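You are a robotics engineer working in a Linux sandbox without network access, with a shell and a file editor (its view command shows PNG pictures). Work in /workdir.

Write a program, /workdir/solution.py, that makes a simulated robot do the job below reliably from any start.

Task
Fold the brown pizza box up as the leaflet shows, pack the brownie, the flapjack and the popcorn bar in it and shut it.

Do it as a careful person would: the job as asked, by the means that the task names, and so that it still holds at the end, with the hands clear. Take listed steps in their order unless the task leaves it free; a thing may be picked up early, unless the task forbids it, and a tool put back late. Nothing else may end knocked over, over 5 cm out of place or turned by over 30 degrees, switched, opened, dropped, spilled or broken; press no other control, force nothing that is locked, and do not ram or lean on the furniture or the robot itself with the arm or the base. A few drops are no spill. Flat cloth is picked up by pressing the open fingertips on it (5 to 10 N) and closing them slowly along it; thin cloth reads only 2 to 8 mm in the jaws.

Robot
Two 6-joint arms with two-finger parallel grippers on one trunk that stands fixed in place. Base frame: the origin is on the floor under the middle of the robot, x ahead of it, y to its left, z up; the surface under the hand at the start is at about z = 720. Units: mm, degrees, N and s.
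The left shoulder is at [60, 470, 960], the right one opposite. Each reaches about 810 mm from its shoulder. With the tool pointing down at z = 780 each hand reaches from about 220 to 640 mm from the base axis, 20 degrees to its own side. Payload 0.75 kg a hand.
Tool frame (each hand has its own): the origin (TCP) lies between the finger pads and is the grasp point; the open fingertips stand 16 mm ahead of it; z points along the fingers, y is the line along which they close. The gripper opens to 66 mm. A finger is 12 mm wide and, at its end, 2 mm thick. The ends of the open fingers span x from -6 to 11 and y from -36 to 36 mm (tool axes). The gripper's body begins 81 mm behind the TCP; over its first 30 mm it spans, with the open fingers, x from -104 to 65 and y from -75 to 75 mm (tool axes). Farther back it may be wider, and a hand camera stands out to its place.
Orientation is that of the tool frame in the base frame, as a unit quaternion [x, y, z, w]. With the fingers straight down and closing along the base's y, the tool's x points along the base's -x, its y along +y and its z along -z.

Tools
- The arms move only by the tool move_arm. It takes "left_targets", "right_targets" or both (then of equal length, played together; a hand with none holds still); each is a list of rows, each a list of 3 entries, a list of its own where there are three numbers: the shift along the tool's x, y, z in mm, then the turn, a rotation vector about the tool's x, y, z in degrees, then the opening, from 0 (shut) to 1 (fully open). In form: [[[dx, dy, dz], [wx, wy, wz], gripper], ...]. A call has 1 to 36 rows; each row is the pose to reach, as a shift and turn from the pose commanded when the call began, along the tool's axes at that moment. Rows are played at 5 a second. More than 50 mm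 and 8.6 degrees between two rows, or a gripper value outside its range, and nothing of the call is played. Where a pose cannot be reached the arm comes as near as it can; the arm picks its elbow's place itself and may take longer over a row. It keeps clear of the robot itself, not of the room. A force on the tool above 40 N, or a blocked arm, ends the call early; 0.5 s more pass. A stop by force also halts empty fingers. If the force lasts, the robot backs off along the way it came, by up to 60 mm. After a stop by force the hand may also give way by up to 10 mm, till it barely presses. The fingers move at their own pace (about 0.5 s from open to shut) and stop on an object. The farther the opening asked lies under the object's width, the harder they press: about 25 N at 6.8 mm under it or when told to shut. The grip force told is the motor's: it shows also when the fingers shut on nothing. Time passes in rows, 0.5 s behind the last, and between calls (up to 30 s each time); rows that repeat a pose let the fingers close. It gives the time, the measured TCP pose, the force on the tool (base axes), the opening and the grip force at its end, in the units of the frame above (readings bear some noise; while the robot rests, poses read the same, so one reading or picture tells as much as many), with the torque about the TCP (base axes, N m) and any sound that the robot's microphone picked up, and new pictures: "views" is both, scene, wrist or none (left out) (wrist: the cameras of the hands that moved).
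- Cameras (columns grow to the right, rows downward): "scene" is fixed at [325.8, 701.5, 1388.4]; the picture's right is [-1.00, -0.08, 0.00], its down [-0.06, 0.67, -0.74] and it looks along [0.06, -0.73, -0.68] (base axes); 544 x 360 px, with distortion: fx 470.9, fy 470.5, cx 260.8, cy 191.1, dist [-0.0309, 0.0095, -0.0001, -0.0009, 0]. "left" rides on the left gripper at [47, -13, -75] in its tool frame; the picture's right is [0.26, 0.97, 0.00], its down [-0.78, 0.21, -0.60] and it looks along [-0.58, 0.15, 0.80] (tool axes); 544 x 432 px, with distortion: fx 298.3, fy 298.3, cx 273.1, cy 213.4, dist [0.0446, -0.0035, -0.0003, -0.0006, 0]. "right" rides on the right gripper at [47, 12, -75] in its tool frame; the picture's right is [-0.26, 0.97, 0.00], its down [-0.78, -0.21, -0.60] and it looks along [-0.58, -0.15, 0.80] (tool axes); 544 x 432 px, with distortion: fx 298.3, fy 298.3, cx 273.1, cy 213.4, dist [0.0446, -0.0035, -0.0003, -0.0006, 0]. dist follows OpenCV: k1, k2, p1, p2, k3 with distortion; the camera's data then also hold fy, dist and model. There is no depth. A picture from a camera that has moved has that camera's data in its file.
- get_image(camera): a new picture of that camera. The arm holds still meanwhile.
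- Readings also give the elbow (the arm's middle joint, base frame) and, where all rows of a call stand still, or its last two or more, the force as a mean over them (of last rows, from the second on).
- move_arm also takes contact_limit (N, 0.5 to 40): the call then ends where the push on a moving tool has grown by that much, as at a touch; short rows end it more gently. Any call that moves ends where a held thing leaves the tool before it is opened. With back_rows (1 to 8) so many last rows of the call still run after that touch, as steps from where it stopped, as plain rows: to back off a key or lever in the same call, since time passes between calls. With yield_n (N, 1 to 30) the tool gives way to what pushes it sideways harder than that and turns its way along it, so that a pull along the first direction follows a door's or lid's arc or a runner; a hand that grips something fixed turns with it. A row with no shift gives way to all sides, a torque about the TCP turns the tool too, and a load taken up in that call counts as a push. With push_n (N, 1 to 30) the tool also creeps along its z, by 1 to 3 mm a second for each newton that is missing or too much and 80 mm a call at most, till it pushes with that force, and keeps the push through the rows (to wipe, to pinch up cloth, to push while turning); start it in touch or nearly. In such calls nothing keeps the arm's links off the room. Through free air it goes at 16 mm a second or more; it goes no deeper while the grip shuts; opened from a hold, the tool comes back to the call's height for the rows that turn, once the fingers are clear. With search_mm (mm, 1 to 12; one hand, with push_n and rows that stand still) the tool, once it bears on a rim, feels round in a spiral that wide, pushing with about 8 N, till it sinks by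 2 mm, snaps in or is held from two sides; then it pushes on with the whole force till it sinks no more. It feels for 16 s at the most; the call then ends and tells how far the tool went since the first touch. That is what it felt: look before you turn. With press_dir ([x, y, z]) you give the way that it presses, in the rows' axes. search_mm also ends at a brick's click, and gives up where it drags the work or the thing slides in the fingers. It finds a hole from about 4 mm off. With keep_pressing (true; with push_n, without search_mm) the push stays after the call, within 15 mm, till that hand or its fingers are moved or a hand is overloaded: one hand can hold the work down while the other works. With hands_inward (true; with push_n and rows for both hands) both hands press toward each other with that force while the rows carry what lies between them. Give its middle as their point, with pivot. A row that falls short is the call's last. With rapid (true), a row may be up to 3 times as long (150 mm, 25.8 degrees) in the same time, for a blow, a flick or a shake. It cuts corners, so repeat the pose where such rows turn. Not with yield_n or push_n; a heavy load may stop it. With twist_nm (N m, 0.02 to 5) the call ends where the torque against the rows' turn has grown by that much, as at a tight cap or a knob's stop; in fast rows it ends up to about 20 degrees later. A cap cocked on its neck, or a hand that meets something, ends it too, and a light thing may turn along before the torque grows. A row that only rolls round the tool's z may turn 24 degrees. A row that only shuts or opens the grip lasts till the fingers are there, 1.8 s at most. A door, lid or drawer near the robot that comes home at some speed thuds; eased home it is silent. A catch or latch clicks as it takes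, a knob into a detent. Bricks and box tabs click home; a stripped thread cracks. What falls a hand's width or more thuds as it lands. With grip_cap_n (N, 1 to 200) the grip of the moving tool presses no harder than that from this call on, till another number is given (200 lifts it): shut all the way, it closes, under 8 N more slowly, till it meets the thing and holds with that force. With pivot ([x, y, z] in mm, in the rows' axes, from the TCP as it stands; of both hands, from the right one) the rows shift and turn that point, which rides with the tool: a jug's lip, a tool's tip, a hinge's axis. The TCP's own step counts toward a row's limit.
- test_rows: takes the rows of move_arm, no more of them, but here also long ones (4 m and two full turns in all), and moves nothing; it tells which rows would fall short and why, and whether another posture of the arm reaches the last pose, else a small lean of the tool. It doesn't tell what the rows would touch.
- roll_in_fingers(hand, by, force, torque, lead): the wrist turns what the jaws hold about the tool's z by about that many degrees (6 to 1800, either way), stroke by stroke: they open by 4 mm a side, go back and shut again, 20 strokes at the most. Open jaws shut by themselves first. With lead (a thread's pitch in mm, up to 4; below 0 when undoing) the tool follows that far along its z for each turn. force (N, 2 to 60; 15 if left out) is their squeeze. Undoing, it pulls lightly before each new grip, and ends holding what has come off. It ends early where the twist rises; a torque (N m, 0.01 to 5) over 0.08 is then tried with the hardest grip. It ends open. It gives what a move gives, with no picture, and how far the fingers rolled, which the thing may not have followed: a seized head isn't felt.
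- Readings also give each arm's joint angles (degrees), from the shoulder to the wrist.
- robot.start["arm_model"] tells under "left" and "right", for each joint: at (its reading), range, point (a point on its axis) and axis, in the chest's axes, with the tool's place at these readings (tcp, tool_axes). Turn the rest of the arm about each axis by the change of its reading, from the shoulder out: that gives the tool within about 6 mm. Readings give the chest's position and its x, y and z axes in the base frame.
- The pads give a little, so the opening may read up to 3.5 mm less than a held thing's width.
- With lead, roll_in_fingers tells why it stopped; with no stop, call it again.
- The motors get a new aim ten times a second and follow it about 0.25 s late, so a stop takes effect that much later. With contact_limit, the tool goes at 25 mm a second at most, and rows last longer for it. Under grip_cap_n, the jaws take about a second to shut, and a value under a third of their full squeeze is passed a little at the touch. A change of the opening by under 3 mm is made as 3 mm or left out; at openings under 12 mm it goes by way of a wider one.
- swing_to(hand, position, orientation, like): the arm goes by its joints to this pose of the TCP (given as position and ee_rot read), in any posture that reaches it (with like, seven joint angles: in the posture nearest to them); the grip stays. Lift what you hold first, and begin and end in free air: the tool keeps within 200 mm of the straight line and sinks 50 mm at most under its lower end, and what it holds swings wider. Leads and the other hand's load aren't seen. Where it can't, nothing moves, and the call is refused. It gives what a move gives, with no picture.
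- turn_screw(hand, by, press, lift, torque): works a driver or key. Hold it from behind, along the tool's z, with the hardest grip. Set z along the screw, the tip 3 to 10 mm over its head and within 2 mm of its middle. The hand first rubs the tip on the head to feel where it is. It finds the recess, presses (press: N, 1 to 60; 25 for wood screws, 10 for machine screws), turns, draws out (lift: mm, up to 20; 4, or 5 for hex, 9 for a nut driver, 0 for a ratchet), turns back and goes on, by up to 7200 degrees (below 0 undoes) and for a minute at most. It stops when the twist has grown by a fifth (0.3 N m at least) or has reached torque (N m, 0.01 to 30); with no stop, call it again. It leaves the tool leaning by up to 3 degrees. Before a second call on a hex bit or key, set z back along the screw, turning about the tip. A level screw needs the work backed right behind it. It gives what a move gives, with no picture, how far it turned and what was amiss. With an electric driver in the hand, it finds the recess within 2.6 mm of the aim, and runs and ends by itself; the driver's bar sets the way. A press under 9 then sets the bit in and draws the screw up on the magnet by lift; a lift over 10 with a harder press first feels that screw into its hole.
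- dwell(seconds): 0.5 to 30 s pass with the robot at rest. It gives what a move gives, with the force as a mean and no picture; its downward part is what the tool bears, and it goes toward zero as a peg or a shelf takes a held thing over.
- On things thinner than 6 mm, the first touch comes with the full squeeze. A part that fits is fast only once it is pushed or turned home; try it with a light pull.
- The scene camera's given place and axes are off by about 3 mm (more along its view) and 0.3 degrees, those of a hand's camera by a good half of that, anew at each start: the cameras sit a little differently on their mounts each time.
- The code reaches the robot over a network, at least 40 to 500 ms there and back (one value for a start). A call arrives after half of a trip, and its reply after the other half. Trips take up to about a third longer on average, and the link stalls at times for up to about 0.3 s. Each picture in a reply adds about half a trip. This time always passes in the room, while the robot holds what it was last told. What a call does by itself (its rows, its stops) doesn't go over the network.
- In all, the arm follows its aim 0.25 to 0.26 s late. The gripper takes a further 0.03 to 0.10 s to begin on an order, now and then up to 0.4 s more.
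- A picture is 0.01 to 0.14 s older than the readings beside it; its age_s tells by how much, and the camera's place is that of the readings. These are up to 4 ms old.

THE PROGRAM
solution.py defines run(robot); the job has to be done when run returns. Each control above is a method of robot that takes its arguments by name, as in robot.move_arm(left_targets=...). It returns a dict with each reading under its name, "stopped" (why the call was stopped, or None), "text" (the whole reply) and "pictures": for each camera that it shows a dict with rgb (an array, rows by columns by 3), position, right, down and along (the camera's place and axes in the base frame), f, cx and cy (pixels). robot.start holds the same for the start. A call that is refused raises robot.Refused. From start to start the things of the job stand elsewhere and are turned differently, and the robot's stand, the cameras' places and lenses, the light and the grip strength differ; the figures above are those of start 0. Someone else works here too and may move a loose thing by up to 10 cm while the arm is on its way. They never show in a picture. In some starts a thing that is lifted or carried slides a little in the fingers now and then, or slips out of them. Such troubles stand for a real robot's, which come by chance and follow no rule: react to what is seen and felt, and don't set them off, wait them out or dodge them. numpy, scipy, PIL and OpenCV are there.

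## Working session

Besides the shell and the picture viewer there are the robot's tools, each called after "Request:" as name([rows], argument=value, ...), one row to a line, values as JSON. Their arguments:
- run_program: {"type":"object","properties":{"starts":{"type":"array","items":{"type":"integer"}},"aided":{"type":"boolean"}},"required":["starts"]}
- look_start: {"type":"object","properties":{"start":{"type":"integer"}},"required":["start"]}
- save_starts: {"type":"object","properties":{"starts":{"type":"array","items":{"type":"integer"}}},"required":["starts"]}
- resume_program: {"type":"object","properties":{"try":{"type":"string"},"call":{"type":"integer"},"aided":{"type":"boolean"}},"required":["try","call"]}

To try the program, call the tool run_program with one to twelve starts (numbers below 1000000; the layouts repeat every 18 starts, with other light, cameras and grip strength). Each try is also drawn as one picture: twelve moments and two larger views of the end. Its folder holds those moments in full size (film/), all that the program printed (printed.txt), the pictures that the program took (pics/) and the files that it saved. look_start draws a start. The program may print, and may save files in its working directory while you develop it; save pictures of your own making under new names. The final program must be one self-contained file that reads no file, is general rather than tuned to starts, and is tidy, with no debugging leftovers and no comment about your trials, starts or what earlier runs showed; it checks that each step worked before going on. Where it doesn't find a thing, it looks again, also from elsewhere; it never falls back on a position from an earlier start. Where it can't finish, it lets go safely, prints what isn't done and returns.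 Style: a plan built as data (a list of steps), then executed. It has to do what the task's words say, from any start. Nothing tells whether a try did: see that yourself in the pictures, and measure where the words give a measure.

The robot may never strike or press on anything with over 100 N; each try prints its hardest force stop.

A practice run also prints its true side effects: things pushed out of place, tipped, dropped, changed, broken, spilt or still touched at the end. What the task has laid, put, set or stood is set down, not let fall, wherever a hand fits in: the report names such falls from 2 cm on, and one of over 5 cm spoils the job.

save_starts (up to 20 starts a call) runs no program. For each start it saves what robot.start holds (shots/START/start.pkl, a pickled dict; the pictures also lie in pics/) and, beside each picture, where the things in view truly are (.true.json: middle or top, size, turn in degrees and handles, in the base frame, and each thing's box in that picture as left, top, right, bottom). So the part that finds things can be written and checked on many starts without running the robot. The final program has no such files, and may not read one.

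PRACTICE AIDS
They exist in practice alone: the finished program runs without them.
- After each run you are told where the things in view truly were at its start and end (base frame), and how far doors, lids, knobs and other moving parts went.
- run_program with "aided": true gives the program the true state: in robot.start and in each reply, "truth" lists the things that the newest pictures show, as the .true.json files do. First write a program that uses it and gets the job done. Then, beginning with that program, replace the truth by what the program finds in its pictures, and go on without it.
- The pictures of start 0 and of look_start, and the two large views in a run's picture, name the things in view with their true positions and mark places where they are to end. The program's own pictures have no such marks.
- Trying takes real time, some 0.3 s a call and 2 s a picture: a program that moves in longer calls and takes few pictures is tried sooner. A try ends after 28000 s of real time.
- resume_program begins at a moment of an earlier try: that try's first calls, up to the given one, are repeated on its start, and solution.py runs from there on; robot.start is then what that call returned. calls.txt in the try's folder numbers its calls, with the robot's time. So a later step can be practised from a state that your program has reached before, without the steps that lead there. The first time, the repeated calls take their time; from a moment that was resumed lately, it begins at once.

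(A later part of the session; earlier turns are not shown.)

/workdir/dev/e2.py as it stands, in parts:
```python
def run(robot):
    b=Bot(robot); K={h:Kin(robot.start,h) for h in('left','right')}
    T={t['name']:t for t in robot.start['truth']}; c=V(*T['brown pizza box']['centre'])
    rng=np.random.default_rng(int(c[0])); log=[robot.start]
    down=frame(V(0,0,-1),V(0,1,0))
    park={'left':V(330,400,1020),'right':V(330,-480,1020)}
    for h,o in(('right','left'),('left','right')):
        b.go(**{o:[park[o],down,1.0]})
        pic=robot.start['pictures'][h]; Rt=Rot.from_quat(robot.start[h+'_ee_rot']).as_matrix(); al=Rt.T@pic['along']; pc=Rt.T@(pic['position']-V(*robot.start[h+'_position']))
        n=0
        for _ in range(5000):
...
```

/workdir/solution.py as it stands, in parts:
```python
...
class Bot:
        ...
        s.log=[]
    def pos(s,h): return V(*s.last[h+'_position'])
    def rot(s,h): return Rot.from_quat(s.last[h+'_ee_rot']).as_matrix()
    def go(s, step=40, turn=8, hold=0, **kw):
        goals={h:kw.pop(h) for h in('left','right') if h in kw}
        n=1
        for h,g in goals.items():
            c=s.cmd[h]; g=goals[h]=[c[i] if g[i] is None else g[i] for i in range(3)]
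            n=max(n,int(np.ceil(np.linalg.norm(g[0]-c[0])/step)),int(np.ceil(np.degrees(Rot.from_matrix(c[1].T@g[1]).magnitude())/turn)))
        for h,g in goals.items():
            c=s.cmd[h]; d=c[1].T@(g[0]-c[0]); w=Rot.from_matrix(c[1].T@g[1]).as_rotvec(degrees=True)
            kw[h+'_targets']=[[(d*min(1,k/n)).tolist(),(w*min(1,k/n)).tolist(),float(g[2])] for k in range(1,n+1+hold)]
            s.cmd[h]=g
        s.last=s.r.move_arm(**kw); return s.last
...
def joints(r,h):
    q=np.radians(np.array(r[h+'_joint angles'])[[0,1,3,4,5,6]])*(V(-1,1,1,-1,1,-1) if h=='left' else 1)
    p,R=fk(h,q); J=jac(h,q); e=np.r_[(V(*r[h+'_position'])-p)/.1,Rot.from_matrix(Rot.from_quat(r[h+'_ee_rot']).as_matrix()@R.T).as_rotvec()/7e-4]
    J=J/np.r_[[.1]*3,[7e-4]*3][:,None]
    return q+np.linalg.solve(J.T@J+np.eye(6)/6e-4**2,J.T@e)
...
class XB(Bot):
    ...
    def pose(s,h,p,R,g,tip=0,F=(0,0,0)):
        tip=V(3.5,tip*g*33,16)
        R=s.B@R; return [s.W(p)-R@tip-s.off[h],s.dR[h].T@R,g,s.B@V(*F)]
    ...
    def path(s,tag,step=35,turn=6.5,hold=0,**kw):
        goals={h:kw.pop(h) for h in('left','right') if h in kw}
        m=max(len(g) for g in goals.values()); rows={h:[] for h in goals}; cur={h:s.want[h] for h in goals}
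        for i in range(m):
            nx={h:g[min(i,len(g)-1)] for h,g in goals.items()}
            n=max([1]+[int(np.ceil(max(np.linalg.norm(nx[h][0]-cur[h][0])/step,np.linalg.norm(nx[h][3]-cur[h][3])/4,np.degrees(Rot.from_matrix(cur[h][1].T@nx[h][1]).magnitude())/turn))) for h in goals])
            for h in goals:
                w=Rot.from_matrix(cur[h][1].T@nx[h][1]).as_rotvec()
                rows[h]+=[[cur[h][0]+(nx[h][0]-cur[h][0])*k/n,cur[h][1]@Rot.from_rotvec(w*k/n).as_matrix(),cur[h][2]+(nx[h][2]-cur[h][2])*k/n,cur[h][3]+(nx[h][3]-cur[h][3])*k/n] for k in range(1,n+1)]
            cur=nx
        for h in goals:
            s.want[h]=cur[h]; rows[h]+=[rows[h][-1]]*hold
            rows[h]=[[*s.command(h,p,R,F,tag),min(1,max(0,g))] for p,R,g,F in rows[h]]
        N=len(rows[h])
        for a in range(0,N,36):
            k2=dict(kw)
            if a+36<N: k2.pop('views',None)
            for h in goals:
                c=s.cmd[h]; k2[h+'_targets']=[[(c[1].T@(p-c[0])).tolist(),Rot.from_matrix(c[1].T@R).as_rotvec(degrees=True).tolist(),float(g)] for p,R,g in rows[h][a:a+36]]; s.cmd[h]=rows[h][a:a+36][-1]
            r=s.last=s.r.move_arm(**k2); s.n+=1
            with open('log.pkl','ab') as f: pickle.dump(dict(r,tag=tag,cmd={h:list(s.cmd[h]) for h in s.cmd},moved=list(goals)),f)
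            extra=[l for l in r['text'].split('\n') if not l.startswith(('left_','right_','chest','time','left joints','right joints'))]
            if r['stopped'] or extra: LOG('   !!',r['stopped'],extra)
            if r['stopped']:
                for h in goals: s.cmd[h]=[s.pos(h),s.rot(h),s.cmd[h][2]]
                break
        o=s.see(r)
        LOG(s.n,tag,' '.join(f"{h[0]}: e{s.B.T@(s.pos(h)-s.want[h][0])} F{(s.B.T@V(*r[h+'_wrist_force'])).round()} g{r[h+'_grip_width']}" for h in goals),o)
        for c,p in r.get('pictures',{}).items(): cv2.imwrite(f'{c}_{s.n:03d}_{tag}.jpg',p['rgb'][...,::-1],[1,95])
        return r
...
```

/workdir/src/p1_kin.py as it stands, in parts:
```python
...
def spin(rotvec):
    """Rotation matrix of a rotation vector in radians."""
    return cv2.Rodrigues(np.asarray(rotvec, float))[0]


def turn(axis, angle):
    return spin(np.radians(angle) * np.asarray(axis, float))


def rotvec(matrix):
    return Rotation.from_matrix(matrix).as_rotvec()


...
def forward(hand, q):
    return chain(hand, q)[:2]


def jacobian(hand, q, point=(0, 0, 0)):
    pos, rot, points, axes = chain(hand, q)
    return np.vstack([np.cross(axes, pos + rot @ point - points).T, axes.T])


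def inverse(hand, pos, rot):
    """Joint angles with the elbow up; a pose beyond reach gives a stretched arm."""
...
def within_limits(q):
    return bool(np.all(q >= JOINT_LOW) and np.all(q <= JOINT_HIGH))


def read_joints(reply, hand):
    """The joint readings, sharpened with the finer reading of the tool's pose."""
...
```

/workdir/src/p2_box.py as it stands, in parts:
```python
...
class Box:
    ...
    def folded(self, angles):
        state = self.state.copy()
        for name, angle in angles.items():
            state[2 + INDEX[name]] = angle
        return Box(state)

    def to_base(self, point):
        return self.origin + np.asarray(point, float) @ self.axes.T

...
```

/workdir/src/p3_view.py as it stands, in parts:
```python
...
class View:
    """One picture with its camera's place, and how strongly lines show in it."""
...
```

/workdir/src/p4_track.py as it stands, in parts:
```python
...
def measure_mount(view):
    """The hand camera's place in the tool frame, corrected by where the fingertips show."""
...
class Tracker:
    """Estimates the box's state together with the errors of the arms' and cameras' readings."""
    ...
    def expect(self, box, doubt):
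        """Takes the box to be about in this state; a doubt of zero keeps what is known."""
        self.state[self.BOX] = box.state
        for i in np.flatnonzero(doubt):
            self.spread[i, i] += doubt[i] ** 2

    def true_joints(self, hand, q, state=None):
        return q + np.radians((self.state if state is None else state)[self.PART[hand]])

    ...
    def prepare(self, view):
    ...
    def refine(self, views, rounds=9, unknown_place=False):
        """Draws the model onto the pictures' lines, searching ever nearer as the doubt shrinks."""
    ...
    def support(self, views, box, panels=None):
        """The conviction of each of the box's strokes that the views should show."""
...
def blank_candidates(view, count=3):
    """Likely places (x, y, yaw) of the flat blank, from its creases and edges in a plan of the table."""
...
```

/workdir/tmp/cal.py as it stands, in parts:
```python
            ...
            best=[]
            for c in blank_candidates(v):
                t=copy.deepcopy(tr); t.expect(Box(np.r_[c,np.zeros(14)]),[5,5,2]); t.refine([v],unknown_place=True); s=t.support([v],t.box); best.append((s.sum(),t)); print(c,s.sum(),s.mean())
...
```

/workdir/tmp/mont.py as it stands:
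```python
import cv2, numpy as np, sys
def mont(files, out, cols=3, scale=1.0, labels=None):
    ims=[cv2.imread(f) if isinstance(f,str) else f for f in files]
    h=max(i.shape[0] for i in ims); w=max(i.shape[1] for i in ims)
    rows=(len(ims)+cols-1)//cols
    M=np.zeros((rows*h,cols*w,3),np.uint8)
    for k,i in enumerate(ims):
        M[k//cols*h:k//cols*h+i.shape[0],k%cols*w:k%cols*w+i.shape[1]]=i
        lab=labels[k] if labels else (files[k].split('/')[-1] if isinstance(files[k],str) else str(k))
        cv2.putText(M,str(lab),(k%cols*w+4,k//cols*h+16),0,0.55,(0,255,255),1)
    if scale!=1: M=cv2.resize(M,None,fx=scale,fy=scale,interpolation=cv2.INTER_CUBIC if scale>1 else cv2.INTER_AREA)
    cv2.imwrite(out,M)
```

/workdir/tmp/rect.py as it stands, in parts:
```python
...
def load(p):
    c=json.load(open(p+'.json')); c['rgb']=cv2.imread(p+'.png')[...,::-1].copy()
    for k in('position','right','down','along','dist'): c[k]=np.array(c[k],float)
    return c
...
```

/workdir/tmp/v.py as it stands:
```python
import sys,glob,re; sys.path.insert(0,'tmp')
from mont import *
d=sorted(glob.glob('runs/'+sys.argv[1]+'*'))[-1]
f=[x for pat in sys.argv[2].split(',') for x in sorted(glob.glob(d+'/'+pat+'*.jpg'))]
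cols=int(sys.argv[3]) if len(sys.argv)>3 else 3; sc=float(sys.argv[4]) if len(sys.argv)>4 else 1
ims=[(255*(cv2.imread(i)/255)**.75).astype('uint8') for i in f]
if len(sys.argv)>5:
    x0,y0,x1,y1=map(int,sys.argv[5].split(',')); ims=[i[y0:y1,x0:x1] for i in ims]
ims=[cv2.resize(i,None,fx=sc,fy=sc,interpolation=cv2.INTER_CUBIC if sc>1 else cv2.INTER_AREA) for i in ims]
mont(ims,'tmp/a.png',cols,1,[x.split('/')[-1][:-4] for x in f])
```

```bash
cd /workdir && cat > src/p5_rig.py <<'E'
# ---------------------------------------------------------- moving the arms

JOINT_FRICTION = np.radians([0.22, 0.65, 0.45, 0.15, 0.15, 0.35])
JOINT_STIFFNESS = vec(200, 380, 300, 110, 55, 15) * 1000
MOST_ROWS = 36


class Trouble(Exception):
    """A move or a step did not go as planned."""


class Pose:
    """A true pose of a tool, the opening of its jaws and the force that it is to exert."""

    def __init__(self, pos, rot, opening, push=(0, 0, 0)):
        self.pos, self.rot, self.opening, self.push = pos, rot, opening, np.asarray(push, float)

    def but(self, shift=(0, 0, 0), opening=None, push=None):
        return Pose(self.pos + shift, self.rot, self.opening if opening is None else opening,
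                    self.push if push is None else push)

    def toward(self, other, share):
        return Pose(self.pos + share * (other.pos - self.pos), self.rot @ spin(share * rotvec(self.rot.T @ other.rot)),
                    self.opening + share * (other.opening - self.opening), self.push + share * (other.push - self.push))

    def rows_to(self, other, pace):
        angle = np.degrees(np.linalg.norm(rotvec(self.rot.T @ other.rot)))
        return int(max(np.linalg.norm(other.pos - self.pos) / pace, angle / min(2 + pace / 4, 6.5),
                       np.linalg.norm(other.push - self.push) / 5)) + 1


class Arm:
    """Turns true poses into commands, allowing for reading errors, friction and the joints' softness."""

    def __init__(self, hand, tracker, reply):
        self.hand, self.tracker = hand, tracker
        self.droop = np.zeros(6)
        self.restart(reply, FULL_OPEN)

    def measured(self, reply):
        true = self.tracker.true_joints(self.hand, read_joints(reply, self.hand))
        return Pose(*forward(self.hand, true), reply[self.hand + "_grip_width"])

    def restart(self, reply, opening):
        self.joints, self.sense = read_joints(reply, self.hand), np.zeros(6)
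        self.command = forward(self.hand, self.joints)
        self.pose = self.measured(reply).but(opening=opening)

    def readings_for(self, pose):
        return inverse(self.hand, pose.pos, pose.rot) - self.tracker.true_joints(self.hand, 0)

    def reaches(self, pose):
        return within_limits(self.readings_for(pose))

    def rows(self, poses):
        start, axes = self.command
        rows = []
        for self.pose in poses:
            joints = self.readings_for(self.pose)
            self.sense = np.clip(self.sense + (joints - self.joints) / np.radians(0.15), -1, 1)
            self.joints = joints
            give = jacobian(self.hand, joints, TIP)[:3].T @ self.pose.push / JOINT_STIFFNESS
            pos, rot = self.command = forward(self.hand, joints - self.droop + self.sense * JOINT_FRICTION + give)
            rows.append([((pos - start) @ axes).tolist(), np.degrees(rotvec(axes.T @ rot)).tolist(),
                         float(np.clip(self.pose.opening / FULL_OPEN, 0, 1))])
        return rows

    def learn(self, reply):
        """Called at rest in free air: what the joints still lack is asked for from now on."""
        self.droop += 0.8 * (read_joints(reply, self.hand) - self.joints)


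class Rig:
    """Both arms and the cameras."""

    def __init__(self, robot):
        self.robot, self.reply = robot, robot.start
        self.tracker = Tracker({hand: measure_mount(View(hand, robot.start)) for hand in HANDS})
        self.arms = {hand: Arm(hand, self.tracker, robot.start) for hand in HANDS}

    def measured(self, hand):
        return self.arms[hand].measured(self.reply)

    def move(self, paths, pace=30.0, hold=0, free=False, **options):
        """Plays a list of poses for each hand; the k-th poses of both are reached together."""
        poses = {hand: [self.arms[hand].pose] for hand in paths}
        for k in range(max(map(len, paths.values()))):
            legs = {hand: (poses[hand][-1], path[min(k, len(path) - 1)]) for hand, path in paths.items()}
            count = max(a.rows_to(b, pace) for a, b in legs.values())
            for hand, (a, b) in legs.items():
                poses[hand] += [a.toward(b, (i + 1) / count) for i in range(count)]
        poses = {hand: path[1:] + path[-1:] * hold for hand, path in poses.items()}
        for hand, path in poses.items():
            if not all(map(self.arms[hand].reaches, path)):
                raise Trouble(f"the {hand} arm does not reach")
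        total = max(map(len, poses.values()))
        for first in range(0, total, MOST_ROWS):
            targets = {hand + "_targets": self.arms[hand].rows(path[first:first + MOST_ROWS])
                       for hand, path in poses.items()}
            quiet = {"views": "none"} if first + MOST_ROWS < total else {}
            self.reply = self.robot.move_arm(**targets, **{**options, **quiet})
            if self.reply["stopped"] or "short" in self.reply["text"]:
                for hand in paths:
                    self.arms[hand].restart(self.reply, self.arms[hand].pose.opening)
                raise Trouble(f"a move was cut short ({self.reply['stopped']})")
        if free:
            for hand in paths:
                if not self.arms[hand].pose.push.any():
                    self.arms[hand].learn(self.reply)

    def views(self, *cameras):
        """These cameras' pictures, from the last reply if it has them."""
        replies = [self.reply if name in self.reply.get("pictures", {}) else self.robot.get_image(camera=name)
                   for name in cameras]
        return [self.tracker.prepare(View(name, {**self.reply, **reply})) for name, reply in zip(cameras, replies)]


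E
cat > dev/hook.py <<'E'

# ---- development recorder
import pickle, time, copy, traceback
np.set_printoptions(precision=1, suppress=True, linewidth=200)
def LOG(*a):
    with open('log.txt','a') as f: print(*a,file=f)
SH={'front wall':'front','wall top':'top','inner wall':'inner','back wall':'back','lid':'lid','lid flap':'flap','right side':'near side','right front ear':'near front ear','right back ear':'near back ear','right lid wing':'near wing','left side':'far side','left front ear':'far front ear','left back ear':'far back ear','left lid wing':'far wing'}
def ABB(n): return ''.join(w[0] for w in n.split()).upper() if ' ' in n else n
class Rec:
    tag=''
    def __init__(s,robot):
        s.r=robot; s.start=robot.start; s.Refused=robot.Refused; s.n=0; s.rig=None; s.ang={}; s.box=None; s.note('start',robot.start,{})
    def note(s,name,r,k):
        o=''
        if r.get('pictures') and r.get('truth'):
            T={t['name'][16:]:t for t in r['truth'] if t['name'].startswith('brown p')}
            if '' in T: o=f"TRUE {T['']['centre']} {T['']['yaw']%360} t{T['']['tilt']} "; s.box=vec(*T['']['centre'][:2],T['']['yaw']%360)
            for n,t in T.items():
                if n in SH: s.ang[SH[n]]=t['now']
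            o+=' '.join(f"{ABB(SH[n])}={t['now']:.0f}" for n,t in T.items() if n in SH and abs(t['now'])>.6)
        e=''; want={}
        for h in HANDS:
            if h+'_targets' in k and s.rig:
                a=s.rig.arms[h]; B=s.rig.tracker.box.axes; want[h]=(a.command,a.joints,a.sense,a.droop.copy(),a.pose.push)
                e+=f"{h[0]}{len(k[h+'_targets'])}: e{(a.measured(r).pos-a.pose.pos)@B} F{(vec(*r[h+'_wrist_force'])@B).round()} g{r[h+'_grip_width']} "
        extra=[l for l in r.get('text','').split('\n') if l and not l.startswith(('left_','right_','chest','time','left joints','right joints'))]
        LOG(s.n,f"t{r.get('time',0):.0f}",Rec.tag,name[:3],e,o,('!! '+str(r.get('stopped'))+str(extra)[:300]) if r.get('stopped') or extra else '')
        d=dict(r,tag=Rec.tag,n=s.n,want=want,pictures={c:dict(p,rgb=None) for c,p in r.get('pictures',{}).items()},track=(s.rig.tracker.state.copy(),s.rig.tracker.spread.astype('f4'),s.rig.tracker.mounts) if s.rig else None)
        with open('log.pkl','ab') as f: pickle.dump(d,f)
        for c,p in r.get('pictures',{}).items(): cv2.imwrite(f'{c}_{s.n:03d}_{Rec.tag.replace(" ","")}.jpg',p['rgb'][...,::-1],[1,98,cv2.IMWRITE_JPEG_SAMPLING_FACTOR,cv2.IMWRITE_JPEG_SAMPLING_FACTOR_444])
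    def __getattr__(s,name):
        def call(**k):
            r=getattr(s.r,name)(**k); s.n+=1; s.note(name,r,k); return r
        return call
def EST(tr): b=tr.box; return f"EST {b.state[:3]} "+' '.join(f"{ABB(p.name)}={b[p.name]:.0f}" for p in PANELS[1:] if abs(b[p.name])>.6)
E
cat > dev/x0.py <<'E'
def tool(ydir,lean=0,az=0):
    y=vec(cos(ydir),sin(ydir),0)
    return turn(vec(-sin(az),cos(az),0),lean)@np.column_stack([np.cross(y,-Z),y,-Z])
class XP:
    def __init__(s,robot):
        s.rec=Rec(robot); s.rig=s.rec.rig=Rig(s.rec); s.tr=s.rig.tracker
    def find(s):
        rig=s.rig; tr=s.tr; Rec.tag='find'
        for h,p in(('left',vec(330,230,930)),('right',vec(330,-150,960))):
            R=tool(90,0); rig.reply=s.rec.swing_to(hand=h,position=p.tolist(),orientation=Rotation.from_matrix(R).as_quat().tolist())
            a=rig.arms[h]; a.restart(rig.reply,66); a.command=(p,R); LOG('swing',np.degrees(a.joints-inverse(h,p,R)).round(2).tolist())
        v,=rig.views('right'); best=[]
        for c in blank_candidates(v):
            t=copy.deepcopy(tr); t.expect(Box(np.r_[c,np.zeros(14)]),[5,5,2]); t.refine([v],unknown_place=True); best.append((t.support([v],t.box).sum(),t))
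        tr.__dict__.update(max(best,key=lambda b:b[0])[1].__dict__); LOG([b[0] for b in best],EST(tr))
        for p,R in(((0,40,170),tool(235,15,130)),((-20,60,130),tool(190,20,90)),((-30,30,100),tool(165,5,180))):
            s.go('cal',right=[s.P(p,R,66)],free=True,look=['right'])
    def P(s,p,R,g,tip=0,F=(0,0,0),gc=None):
        b=s.box if hasattr(s,'box') else s.tr.box; R=b.axes@R
        return Pose(b.to_base(p)-R@(TIP+Y*tip*g/2),R,g if gc is None else gc,b.axes@vec(*F))
    def go(s,tag,look=(),doubt=None,ang=None,pic=None,**k):
        Rec.tag=tag; paths={h:k.pop(h) for h in HANDS if h in k}
        if look or pic: k['views']=pic or 'wrist'; k['hold']=k.get('hold',1)
        s.rig.move(paths,**k)
        if look:
            vs=s.rig.views(*look)
            if doubt is not None:
                s.tr.expect(s.tr.box.folded(s.rec.ang),np.r_[doubt,[3*(abs(s.rec.ang.get(p.name,0))>1) for p in PANELS[1:]]])
            s.tr.refine(vs); s.box=s.tr.box; LOG('     ',EST(s.tr),'sup %.2f'%s.tr.support(vs,s.box).mean(),[s.tr.play[h] for h in look])
E
cat > dev/e4.py <<'E'
def run(robot):
    b=XP(robot); b.find(); v=50
    RL=tool(180,38,-75); RR=tool(180,25,130)
    L=lambda *p,F=(0,0,0): b.P(p,RL,0,0,F)
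    R=lambda *p,F=(0,0,0): b.P(p,RR,66,1,F)
    def P(z,a,g,gc,f): return b.P((-81,v,z),tool(180,3-a,180),g,-1,(0,0,-f),gc)
    b.go('above',right=[P(100,0,62,62,0)],left=[b.P((30,-160,170),tool(240,15,-75),66)],free=True,look=HANDS)
    b.go('above',right=[P(15,0,62,62,0)],left=[b.P((30,-130,110),RL,66)],free=True,look=HANDS)
    b.go('down',right=[P(3,0,62,62,0),P(3,0,62,62,15)],pace=6,hold=2,look=['right'])
    b.go('pinch',right=[P(3,0,55,52,15)],hold=4,pic='wrist')
    for a in(5,15,30,45):
        b.go(f'a{a}',right=[P(3,a,55,52,15)],pace=4,pic='both')
    b.go('open',right=[P(3,45,66,66,10)],hold=3,pic='both')
    b.go('up',right=[P(60,45,66,66,0),P(80,20,66,66,0),R(-145,v,80)],free=True,look=HANDS,doubt=[5,5,2])
    b.go('above',right=[R(-145,v,80),R(-145,v,20)],left=[L(30,-80,100),L(45,-10,25)],free=True,look=['right'])
    b.go('down',right=[R(-145,v,4)],left=[L(45,-10,3),L(45,-10,3,F=(0,0,-18))],pace=6,hold=2,pic='both')
    def arc(a,r): return R(-86.5-r*cos(a)-1.4*sin(a),v,r*sin(a)+1.4-1.4*cos(a))
    b.go('a90',right=[R(-125,v,4)]+[arc(a,36) for a in(20,40,60,70,80,90)],pace=6,hold=2,pic='both')
    b.go('rel',right=[R(-145,v,38)],pace=6,hold=2,pic='wrist')
    b.go('wait',right=[R(-145,v,38)],hold=25,pic='wrist')
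    b.go('a120',right=[R(-100,v,25)]+[arc(a,33) for a in(90,105,120)],pace=5,hold=2,pic='both')
    b.go('rel',right=[R(-145,v,30)],pace=6,hold=2,pic='wrist')
    b.go('a150',right=[R(-100,v,25)]+[arc(a,33) for a in(90,105,120,135,150)],pace=5,hold=2,pic='both')
    b.go('rel',right=[arc(120,33),R(-145,v,30)],pace=6,hold=2,pic='both')
    b.go('wait',right=[R(-145,v,38)],hold=30,pic='wrist')
E
cat > tmp/dry.py <<'E'
# mock dry run: kinematics only, vision replaced by the truth
import sys,os,pickle,json,numpy as np
from scipy.spatial.transform import Rotation as Rot
st=sys.argv[1]
class Mock:
    class Refused(Exception): pass
    def __init__(s):
        s.start=pickle.load(open(f'/workdir/shots/{st}/start.pkl','rb')); s.start['truth']=[t for c in('scene','left','right') for t in json.load(open(f'/workdir/shots/{st}/pics/000_{c}.true.json'))['things']]
        s.s=dict(s.start); s.s['text']='time'; s.s['stopped']=None; s.rows=0; s.calls=0
    def put(s,h,p,R):
        s.s[h+'_position']=list(p); s.s[h+'_ee_rot']=R.as_quat()
        s.s[h+'_joint angles']=np.insert(np.degrees(M['inverse'](h,np.array(p),R.as_matrix()))*([-1,1,1,-1,1,-1] if h=='left' else 1),2,0)
    def swing_to(s,hand,position,orientation): s.put(hand,position,Rot.from_quat(orientation)); return dict(s.s)
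    def get_image(s,camera): return dict(s.s)
    def move_arm(s,**k):
        for h in('left','right'):
            if h+'_targets' in k:
                T=k[h+'_targets']; d,w,g=T[-1]; R=Rot.from_quat(s.s[h+'_ee_rot']); n=len(T)
                for a,b in zip([[[0,0,0],[0,0,0],0]]+T,T):
                    assert np.linalg.norm(np.subtract(a[0],b[0]))<50 and np.degrees((Rot.from_rotvec(a[1],degrees=True).inv()*Rot.from_rotvec(b[1],degrees=True)).magnitude())<8.6,('row too long',a,b)
                s.put(h,s.s[h+'_position']+R.apply(d),R*Rot.from_rotvec(w,degrees=True)); s.s[h+'_grip_width']=round(66*g,1)
        s.rows+=n; s.calls+=1
        return dict(s.s)
os.makedirs('/tmp/dry',exist_ok=True); os.chdir('/tmp/dry'); os.system('rm -f /tmp/dry/*')
M={}; exec(compile(open('/workdir/solution.py').read(),'solution.py','exec'),M); m=Mock()
t=[t for t in m.start['truth'] if t['name']=='brown pizza box'][0]
M['blank_candidates']=lambda v:[np.r_[t['centre'][:2],t['yaw']%360]]; M['Tracker'].refine=lambda *a,**k:None
M['run'](m); print('dry ok',m.calls,'calls',m.rows/5,'s')
E
cat src/p[1-5]*.py dev/hook.py dev/x0.py dev/e4.py > solution.py && python3 tmp/dry.py 0; tail -3 /tmp/dry/log.txt; grep -h "!!" runs/00[57]_start0/log.txt | head -3
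```

```text
10 t0 a5 mov r3: e[ 7.5 -1.  -4.1] F[0. 0. 1.] g52.0  TRUE [369.0, -119.0, 721.0] 195.0 t0  
11 t0 a15 mov r5: e[ 9.7  0.2 -4.9] F[0. 0. 1.] g52.0  TRUE [369.0, -119.0, 721.0] 195.0 t0  
12 t0 a30 mov r6: e[ 9.9  2.2 -5.6] F[0. 0. 1.] g52.0  TRUE [369.0, -119.0, 721.0] 195.0 t0  Traceback (most recent call last):
  File "/workdir/tmp/dry.py", line 28, in <module>
    M['run'](m); print('dry ok',m.calls,'calls',m.rows/5,'s')
    ~~~~~~~~^^^
  File "solution.py", line 778, in run
    b.go(f'a{a}',right=[P(3,a,55,52,15)],pace=4,pic='both')
    ~~~~^^^^^^^^^^^^^^^^^^^^^^^^^^^^^^^^^^^^^^^^^^^^^^^^^^^
  File "solution.py", line 761, in go
    s.rig.move(paths,**k)
    ~~~~~~~~~~^^^^^^^^^^^
  File "solution.py", line 680, in move
    raise Trouble(f"the {hand} arm does not reach")
Trouble: the right arm does not reach
```

```bash
cd /workdir && grep -rhi "short\|reach" runs/*/printed.txt runs/*/log.txt runs/*/calls.txt 2>/dev/null| cut -c1-400 | head -5; python3 - <<'E'
import pickle,glob
for f in glob.glob('runs/00[34]*/log.pkl'):
    for r in pickle.load(open(f,'rb')):
        if isinstance(r,dict):
            x=[l for l in r.get('text','').split('\n') if not l.startswith(('left_','right_','chest','time','left joints','right joints'))]
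            if x and x!=['']: print(f,x)
E
sed -i 's/for a in(5,15,30,45)/for a in(5,15,25,35)/; s/P(3,45,/P(3,35,/; s/P(60,45,/P(60,30,/' dev/e4.py; cat src/p[1-5]*.py dev/hook.py dev/x0.py dev/e4.py > solution.py && python3 tmp/dry.py 0; tail -3 /tmp/dry/log.txt
```

```text
left hand out of reach, approached as far as the arm can: row 11 (row 11: the arm can't take that pose from this posture; short by 5.0 mm and 6.0 degrees)
    if not okq(q): raise Exception(f'unreachable {tag} {h} {p} {np.degrees(q)}')
Exception: unreachable a45 right [ 466.8 -151.7  752.9] [ 42.6  38.2 104.4 -62.   13.5 174.3]
   !! None ['right hand out of reach, approached as far as the arm can: row 9 (row 9: the arm is stretched; short by 14.0 mm and 5.0 degrees)']
dry ok 23 calls 53.8 s
23 t0 a150 mov r24: e[ 0.2 -3.6  8.6] F[0. 0. 1.] g66.0  TRUE [369.0, -119.0, 721.0] 195.0 t0  
24 t0 rel mov r18: e[-1.1  0.7  1.5] F[0. 0. 1.] g66.0  TRUE [369.0, -119.0, 721.0] 195.0 t0  
25 t0 wait mov r31: e[-4.6 -0.2 13.5] F[0. 0. 1.] g66.0  TRUE [369.0, -119.0, 721.0] 195.0 t0  
```

Request:
run_program(starts=[0], aided=true)

```text
start 0: the program ran to its end; ended at 80 s after 27 calls; force stops 0; side effects: bake box is still touched; picture: runs/008_start0/film.png
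truly, at the start (base frame, mm): brown pizza box middle [369.0, -119.0, 721.0], turned -165.0 degrees; brownie middle [451.0, 268.0, 736.0], turned -119.0 degrees; brown pizza box inside top [370.0, -121.0, 723.0], turned -165.0 degrees; flapjack middle [511.0, 232.0, 736.0], turned -123.0 degrees; popcorn bar middle [571.0, 196.0, 736.0], turned -120.0 degrees; brown pizza box front wall middle [339.0, -7.0, 721.0], turned to -0.0 degrees (shut 90.0, open 0.0); brown pizza box wall top middle [331.0, 20.0, 721.0], turned to -0.0 degrees (shut 90.0, open 0.0); brown pizza box right side middle [262.0, -149.0, 721.0], turned to 0.0 degrees (shut 90.0, open 0.0); brown pizza box right front ear middle [231.0, -35.0, 721.0], turned to -0.0 degrees (shut 90.0, open 0.0); brown pizza box inner wall middle [324.0, 46.0, 721.0], turned to 0.0 degrees (shut 90.0, open 0.0); brown pizza box left side middle [477.0, -90.0, 721.0], turned to 0.0 degrees (shut 90.0, open 0.0); brown pizza box left front ear middle [445.0, 23.0, 721.0], turned to -0.0 degrees (shut 90.0, open 0.0); brown pizza box back wall middle [400.0, -231.0, 721.0], turned to -0.0 degrees (shut 90.0, open 0.0); brown pizza box right back ear middle [293.0, -260.0, 721.0], turned to 0.0 degrees (shut 90.0, open 0.0); brown pizza box left back ear middle [507.0, -202.0, 721.0], turned to 0.0 degrees (shut 90.0, open 0.0); small baking tray middle [511.0, 232.0, 723.0], turned -121.0 degrees
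truly, at the end (base frame, mm): brown pizza box middle [360.0, -125.0, 721.0], turned -168.0 degrees; brownie middle [451.0, 268.0, 736.0], turned -119.0 degrees; brown pizza box inside top [361.0, -126.0, 723.0], turned -168.0 degrees; flapjack middle [511.0, 232.0, 736.0], turned -123.0 degrees; popcorn bar middle [571.0, 196.0, 736.0], turned -120.0 degrees; brown pizza box right side middle [252.0, -149.0, 722.0], turned to 0.2 degrees (shut 90.0, open 0.0); brown pizza box left side middle [469.0, -101.0, 721.0], turned to 0.0 degrees (shut 90.0, open 0.0); brown pizza box left back ear middle [493.0, -214.0, 722.0], turned to 0.1 degrees (shut 90.0, open 0.0); brown pizza box front wall middle [335.0, -11.0, 722.0], turned to 0.2 degrees (shut 90.0, open 0.0); brown pizza box right front ear middle [227.0, -34.0, 722.0], turned to 0.1 degrees (shut 90.0, open 0.0); brown pizza box wall top middle [329.0, 16.0, 722.0], turned to -0.0 degrees (shut 90.0, open 0.0); brown pizza box back wall middle [385.0, -238.0, 721.0], turned to 0.0 degrees (shut 90.0, open 0.0); brown pizza box right back ear middle [277.0, -262.0, 722.0], turned to 0.2 degrees (shut 90.0, open 0.0); brown pizza box inner wall middle [323.0, 43.0, 722.0], turned to -0.0 degrees (shut 90.0, open 0.0); brown pizza box left front ear middle [443.0, 14.0, 722.0], turned to -0.0 degrees (shut 90.0, open 0.0); brown pizza box left lid wing middle [508.0, -328.0, 722.0], turned to 0.0 degrees (shut 90.0, open 0.0)
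truly, parts that move: brown pizza box front wall turns from 90 (shut) to 0 (open) degrees: -0 at the start, -0 to 0.2 on the way, 0.2 at the end; brown pizza box wall top turns from 90 (shut) to 0 (open) degrees: -0 at the start, -0 to -0 on the way, -0 at the end; brown pizza box right side turns from 90 (shut) to 0 (open) degrees: 0 at the start, 0 to 0.2 on the way, 0.2 at the end; brown pizza box right front ear turns from 90 (shut) to 0 (open) degrees: -0 at the start, -0 to 0.1 on the way, 0.1 at the end; brown pizza box inner wall turns from 90 (shut) to 0 (open) degrees: 0 at the start, 0 to 0 on the way, -0 at the end; brown pizza box left side turns from 90 (shut) to 0 (open) degrees: 0 at the start, 0 to 0.1 on the way, 0 at the end; brown pizza box left front ear turns from 90 (shut) to 0 (open) degrees: -0 at the start, -0 to -0 on the way, -0 at the end; brown pizza box back wall turns from 90 (shut) to 0 (open) degrees: -0 at the start, -0 to 0.1 on the way, 0 at the end
```

```bash
cd /workdir && cat $(ls -d runs/* | tail -1)/log.txt
```

```text
0 t0  sta  TRUE [369.0, -119.0, 721.0] 195.0 t0  
1 t2 find swi   
swing [0.4, 1.48, -0.15, -0.09, 0.25, 0.54]
2 t3 find swi   
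swing [0.24, 1.52, 0.07, 0.04, 0.08, 0.29]
3 t0 find get  TRUE [369.0, -119.0, 721.0] 195.0 t0  !! None['taken']
[np.float64(105.57360610663059), np.float64(66.28150858772521), np.float64(56.05116467959054)] EST [ 369.8 -116.3  197.6] 
4 t7 cal mov r5: e[  4.6   3.3 -10. ] F[10.  4. -1.] g66.0  TRUE [369.0, -119.0, 721.0] 195.0 t0  
      EST [ 369.5 -119.7  195.2]  sup 0.90 [array([ 0. ,  0.2,  0.3,  0. , -0. ,  0.1])]
5 t10 cal mov r9: e[-1.1 -0.9 -2.3] F[-10.  -3.  -2.] g66.0  TRUE [369.0, -119.0, 721.0] 195.0 t0  
      EST [ 369.5 -120.   194.5]  sup 0.94 [array([ 0. ,  0.2,  0.5,  0. ,  0. , -0. ])]
6 t13 cal mov r7: e[ 0.8  0.4 -0.5] F[10.  5.  0.] g66.0  TRUE [369.0, -119.0, 721.0] 195.0 t0  
      EST [ 369.2 -120.1  194.7]  sup 0.86 [array([-0.3, -0.1,  0.3, -0. ,  0.1,  0. ])]
7 t15 above mov l8: e[  1.3  -3.3 -11.1] F[ 1. -6. -0.] g66.0 r8: e[-0.  -0.3 -0.9] F[10.  4.  1.] g63.0  TRUE [369.0, -119.0, 721.0] 195.0 t0  
      EST [ 368.6 -119.4  195. ]  sup 0.89 [array([-0. , -0.1, -0.1,  0. , -0. ,  0. ]), array([-0.1, -0.2,  0.4, -0. ,  0.2, -0.1])]
8 t19 above mov l11: e[ 0.3 -1.7 -2.8] F[2. 2. 4.] g66.0 r11: e[ 1.7  1.6 -1.9] F[7. 2. 3.] g63.0  TRUE [369.0, -119.0, 721.0] 195.0 t0  
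      EST [ 368.2 -119.7  194.9]  sup 0.87 [array([ 0. , -0.4,  0.1,  0. , -0. ,  0. ]), array([ 0.2,  0.2,  0.4, -0.1,  0.1, -0.1])]
9 t22 down mov r9: e[-0.6  0.9  0.4] F[ 4.  2. 16.] g62.1  TRUE [369.0, -119.0, 721.0] 195.0 t0  
      EST [ 368.1 -120.   194.9]  sup 0.85 [array([ 0.2, -0.2,  0.5,  0. ,  0. , -0.2])]
10 t23 pinch mov r5: e[-2.6  1.1  0.7] F[-13.  -4.   5.] g51.6  TRUE [370.0, -119.0, 721.0] 195.0 t0  
11 t25 a5 mov r3: e[-1.9  1.8  0.6] F[-11.  -4.   4.] g51.3  TRUE [370.0, -119.0, 721.0] 195.0 t0  
12 t26 a15 mov r5: e[0.5 1.8 0.4] F[-10.  -4.   5.] g51.3  TRUE [368.0, -120.0, 721.0] 195.0 t0  
13 t28 a25 mov r5: e[1.7 1.8 0.4] F[-7. -4.  6.] g51.3  TRUE [367.0, -120.0, 721.0] 195.0 t0  
14 t30 a35 mov r5: e[2.4 0.8 0.4] F[-4. -2.  5.] g51.3  TRUE [367.0, -120.0, 721.0] 195.0 t0  
15 t32 open mov r5: e[2.3 0.1 1.7] F[8. 4. 5.] g66.0  TRUE [365.0, -120.0, 721.0] 195.0 t0  
16 t35 up mov r12: e[-0.9 -0.4  0.2] F[16.  4.  1.] g66.0  TRUE [365.0, -120.0, 721.0] 195.0 t0  
17 t0 up get  TRUE [365.0, -120.0, 721.0] 195.0 t0  !! None['taken']
      EST [ 363.  -120.   194.6]  sup 0.90 [array([ 0. ,  0.2, -0. ,  0. ,  0. , -0. ]), array([ 0.1, -0.2,  0.4, -0. ,  0. ,  0.1])]
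18 t38 above mov l7: e[-2.6 -3.5 -4. ] F[  1. -11.   4.] g0.0 r7: e[-2.   0.3  1.7] F[1. 0. 3.] g66.0  TRUE [365.0, -120.0, 721.0] 195.0 t0  
      EST [ 362.8 -120.3  194.6]  sup 0.92 [array([-0.1,  0.4,  0.5, -0.1,  0. , -0. ])]
19 t41 down mov l10: e[-1.   1.6  1.4] F[ 1.  1. 13.] g0.0 r10: e[ 0.1 -0.3 -0.4] F[13.  4.  3.] g66.0  TRUE [365.0, -121.0, 721.0] 195.0 t0  
20 t46 a90 mov r20: e[ 1.2  0.2 -3.7] F[-11.  -2.  -6.] g66.0  TRUE [360.0, -125.0, 721.0] 192.0 t0  
21 t49 rel mov r12: e[ 2.1 -1.2 -1.2] F[15.  3.  3.] g66.0  TRUE [360.0, -125.0, 721.0] 192.0 t0  
22 t55 wait mov r26: e[ 1.5 -0.8 -1.4] F[12.  2.  2.] g66.0  TRUE [360.0, -125.0, 721.0] 192.0 t0  
23 t60 a120 mov r20: e[ 2.3  0.1 -2.2] F[-11.  -3.  -4.] g66.0  TRUE [360.0, -125.0, 721.0] 192.0 t0  
24 t63 rel mov r15: e[ 1.9 -0.7 -1. ] F[16.  3.  3.] g66.0  TRUE [360.0, -125.0, 721.0] 192.0 t0  
25 t69 a150 mov r24: e[ 1.4  0.1 -1.9] F[-10.  -3.  -5.] g66.0  TRUE [360.0, -125.0, 721.0] 192.0 t0  
26 t73 rel mov r18: e[ 2.9 -1.2 -1. ] F[16.  3.  4.] g66.0  TRUE [360.0, -125.0, 721.0] 192.0 t0  
27 t80 wait mov r31: e[ 1.6 -0.7 -0.9] F[-10.  -3.  -4.] g66.0  TRUE [360.0, -125.0, 721.0] 192.0 t0  
```

```bash
cd /workdir && python3 tmp/v.py 008 'right_009,right_010,right_012,right_014,right_019,left_017' 3 1
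```

```text
(no output)
```

View /workdir/tmp/a.png

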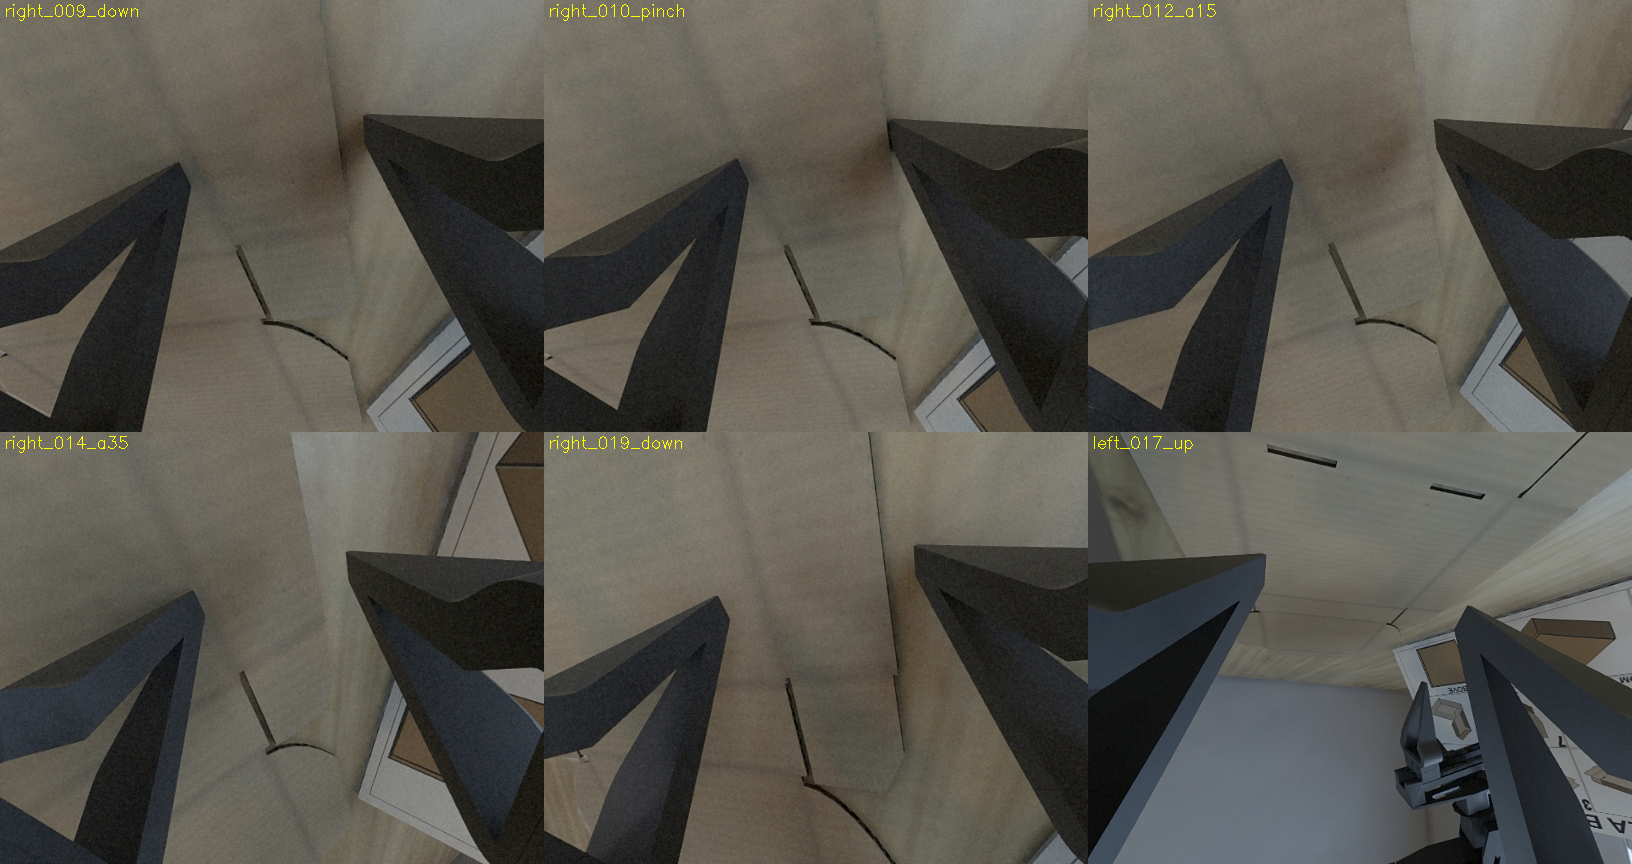

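```bash
cd /workdir && sed -i 's/self.droop = np.zeros(6)/self.droop = np.radians([0, 1.0, 0, 0, 0.2, 0])/' src/p5_rig.py && sed -i "s/'left joints','right joints'))\]/'left joints','right joints','taken'))]/; s/g{r\[h+'_grip_width'\]} \"/g{r[h+'_grip_width']}\/{r[h+'_gripper_force']} \"/" dev/hook.py && sed -i "s/,\[s.tr.play\[h\] for h in look\])/)/; s/; LOG('swing'.*//" dev/x0.py && cat > dev/e4.py <<'E'
def run(robot):
    b=XP(robot); b.find(); v=50
    RL=tool(180,38,-75); RR=tool(180,25,130)
    L=lambda *p,F=(0,0,0): b.P(p,RL,0,0,F)
    R=lambda *p,F=(0,0,0),gc=None: b.P(p,RR,66,1,F,gc)
    def P(z,a,g,gc,f): return b.P((76,v,z),tool(180,1.9-a,0),g,1,(0,0,-f),gc)
    b.go('above',right=[P(100,0,66,66,0)],left=[b.P((30,-160,170),tool(240,15,-75),66)],free=True,look=HANDS)
    b.go('above',right=[P(15,0,66,66,0)],left=[b.P((30,-130,110),RL,66)],free=True,look=HANDS)
    b.go('down',right=[P(3,0,66,66,0),P(3,0,66,66,18)],pace=6,hold=2,look=['right'])
    b.go('pinch',right=[b.rig.arms['right'].pose.but(opening=0)],hold=6,pic='wrist',grip_cap_n=5)
    for a in(5,15,25,35):
        b.go(f'a{a}',right=[P(3,a,60,0,18)],pace=4,pic='wrist')
    b.go('open',right=[P(3,35,60,66,10)],hold=3,pic='wrist')
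    b.go('up',right=[P(60,30,66,66,0),P(80,20,66,66,0),R(-145,v,80)],free=True,look=HANDS,doubt=[5,5,2])
    v=30
    b.go('above',right=[R(-145,v,80),R(-145,v,20)],left=[L(30,-80,100),L(45,-10,25)],free=True,look=['right'])
    b.go('down',right=[R(-141,v,0),R(-141,v,0,F=(0,0,-3))],left=[L(45,-10,3),L(45,-10,3,F=(0,0,-22))],pace=6,hold=2,pic='wrist')
    b.go('pinch',right=[b.rig.arms['right'].pose.but(opening=0)],hold=6,pic='wrist',grip_cap_n=3)
    for z in(5,12,25): b.go(f'z{z}',right=[R(-141,v,z,gc=0)],pace=3,hold=2,pic='wrist')
    b.go('rel',right=[R(-145,v,25)],hold=3,pic='wrist')
    if b.rec.ang['far side']<8: return
    b.go('dn',right=[R(-145,v,3)],pace=6,grip_cap_n=200)
    def arc(a,r): return R(-86.5-r*cos(a)-1.4*sin(a),v,r*sin(a)+1.4-1.4*cos(a))
    b.go('a90',right=[R(-125,v,4)]+[arc(a,36) for a in(20,40,60,70,80,90)],pace=6,hold=2,pic='both')
    b.go('rel',right=[R(-145,v,38)],pace=6,hold=2,pic='wrist')
    b.go('wait',right=[R(-145,v,38)],hold=25,pic='wrist')
    b.go('a120',right=[R(-100,v,25)]+[arc(a,33) for a in(90,105,120)],pace=5,hold=2,pic='both')
    b.go('rel',right=[R(-145,v,30)],pace=6,hold=2,pic='wrist')
    b.go('a150',right=[R(-100,v,25)]+[arc(a,33) for a in(90,105,120,135,150)],pace=5,hold=2,pic='both')
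    b.go('rel',right=[arc(120,33),R(-145,v,30)],pace=6,hold=2,pic='both')
    b.go('wait',right=[R(-145,v,38)],hold=30,pic='wrist')
E
cat src/p[1-5]*.py dev/hook.py dev/x0.py dev/e4.py > solution.py && python3 tmp/dry.py 0 2>&1 | tail -4; tail -1 /tmp/dry/log.txt
```

```text
dry ok 20 calls 27.2 s
22 t0 rel mov r4: e[-1.2  1.1  1.5] F[0. 0. 1.] g66.0/0.1  TRUE [369.0, -119.0, 721.0] 195.0 t0  
```

Request:
run_program(starts=[0], aided=true)

```text
start 0: the program ran to its end; ended at 56 s after 24 calls; force stops 0; side effects: bake box is still touched; picture: runs/009_start0/film.png
truly, at the start (base frame, mm): brown pizza box middle [369.0, -119.0, 721.0], turned -165.0 degrees; brownie middle [451.0, 268.0, 736.0], turned -119.0 degrees; brown pizza box inside top [370.0, -121.0, 723.0], turned -165.0 degrees; flapjack middle [511.0, 232.0, 736.0], turned -123.0 degrees; popcorn bar middle [571.0, 196.0, 736.0], turned -120.0 degrees; brown pizza box front wall middle [339.0, -7.0, 721.0], turned to -0.0 degrees (shut 90.0, open 0.0); brown pizza box wall top middle [331.0, 20.0, 721.0], turned to -0.0 degrees (shut 90.0, open 0.0); brown pizza box right side middle [262.0, -149.0, 721.0], turned to 0.0 degrees (shut 90.0, open 0.0); brown pizza box right front ear middle [231.0, -35.0, 721.0], turned to -0.0 degrees (shut 90.0, open 0.0); brown pizza box inner wall middle [324.0, 46.0, 721.0], turned to 0.0 degrees (shut 90.0, open 0.0); brown pizza box left side middle [477.0, -90.0, 721.0], turned to 0.0 degrees (shut 90.0, open 0.0); brown pizza box left front ear middle [445.0, 23.0, 721.0], turned to -0.0 degrees (shut 90.0, open 0.0); brown pizza box back wall middle [400.0, -231.0, 721.0], turned to -0.0 degrees (shut 90.0, open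 0.0); brown pizza box right back ear middle [293.0, -260.0, 721.0], turned to 0.0 degrees (shut 90.0, open 0.0); brown pizza box left back ear middle [507.0, -202.0, 721.0], turned to 0.0 degrees (shut 90.0, open 0.0); small baking tray middle [511.0, 232.0, 723.0], turned -121.0 degrees
truly, at the end (base frame, mm): brown pizza box middle [369.0, -119.0, 721.0], turned -166.0 degrees; brownie middle [451.0, 268.0, 736.0], turned -119.0 degrees; brown pizza box inside top [369.0, -120.0, 723.0], turned -166.0 degrees; flapjack middle [511.0, 232.0, 736.0], turned -123.0 degrees; popcorn bar middle [571.0, 196.0, 736.0], turned -120.0 degrees; brown pizza box left side middle [476.0, -91.0, 722.0], turned to 1.0 degrees (shut 90.0, open 0.0); brown pizza box right side middle [261.0, -146.0, 722.0], turned to 0.4 degrees (shut 90.0, open 0.0); brown pizza box left back ear middle [505.0, -203.0, 722.0], turned to 0.1 degrees (shut 90.0, open 0.0); brown pizza box front wall middle [340.0, -6.0, 722.0], turned to 0.5 degrees (shut 90.0, open 0.0); brown pizza box right front ear middle [232.0, -33.0, 722.0], turned to 0.4 degrees (shut 90.0, open 0.0); brown pizza box wall top middle [333.0, 21.0, 722.0], turned to -0.0 degrees (shut 90.0, open 0.0); brown pizza box back wall middle [397.0, -231.0, 721.0], turned to 0.0 degrees (shut 90.0, open 0.0); brown pizza box right back ear middle [290.0, -259.0, 722.0], turned to 0.5 degrees (shut 90.0, open 0.0); brown pizza box left front ear middle [447.0, 23.0, 722.0], turned to 0.5 degrees (shut 90.0, open 0.0); brown pizza box inner wall middle [326.0, 47.0, 722.0], turned to -0.0 degrees (shut 90.0, open 0.0); leaflet middle [692.0, -143.0, 853.0], turned -100.0 degrees
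truly, parts that move: brown pizza box front wall turns from 90 (shut) to 0 (open) degrees: -0 at the start, -0 to 0.6 on the way, 0.5 at the end; brown pizza box wall top turns from 90 (shut) to 0 (open) degrees: -0 at the start, -0 to -0 on the way, -0 at the end; brown pizza box right side turns from 90 (shut) to 0 (open) degrees: 0 at the start, 0 to 6.9 on the way, 0.4 at the end; brown pizza box right front ear turns from 90 (shut) to 0 (open) degrees: -0 at the start, -0 to 0.4 on the way, 0.4 at the end; brown pizza box inner wall turns from 90 (shut) to 0 (open) degrees: 0 at the start, 0 to 0 on the way, -0 at the end; brown pizza box left side turns from 90 (shut) to 0 (open) degrees: 0 at the start, 0 to 1 on the way, 1 at the end; brown pizza box left front ear turns from 90 (shut) to 0 (open) degrees: -0 at the start, -0 to 0.5 on the way, 0.5 at the end; brown pizza box back wall turns from 90 (shut) to 0 (open) degrees: -0 at the start, -0 to 0.1 on the way, 0 at the end
```

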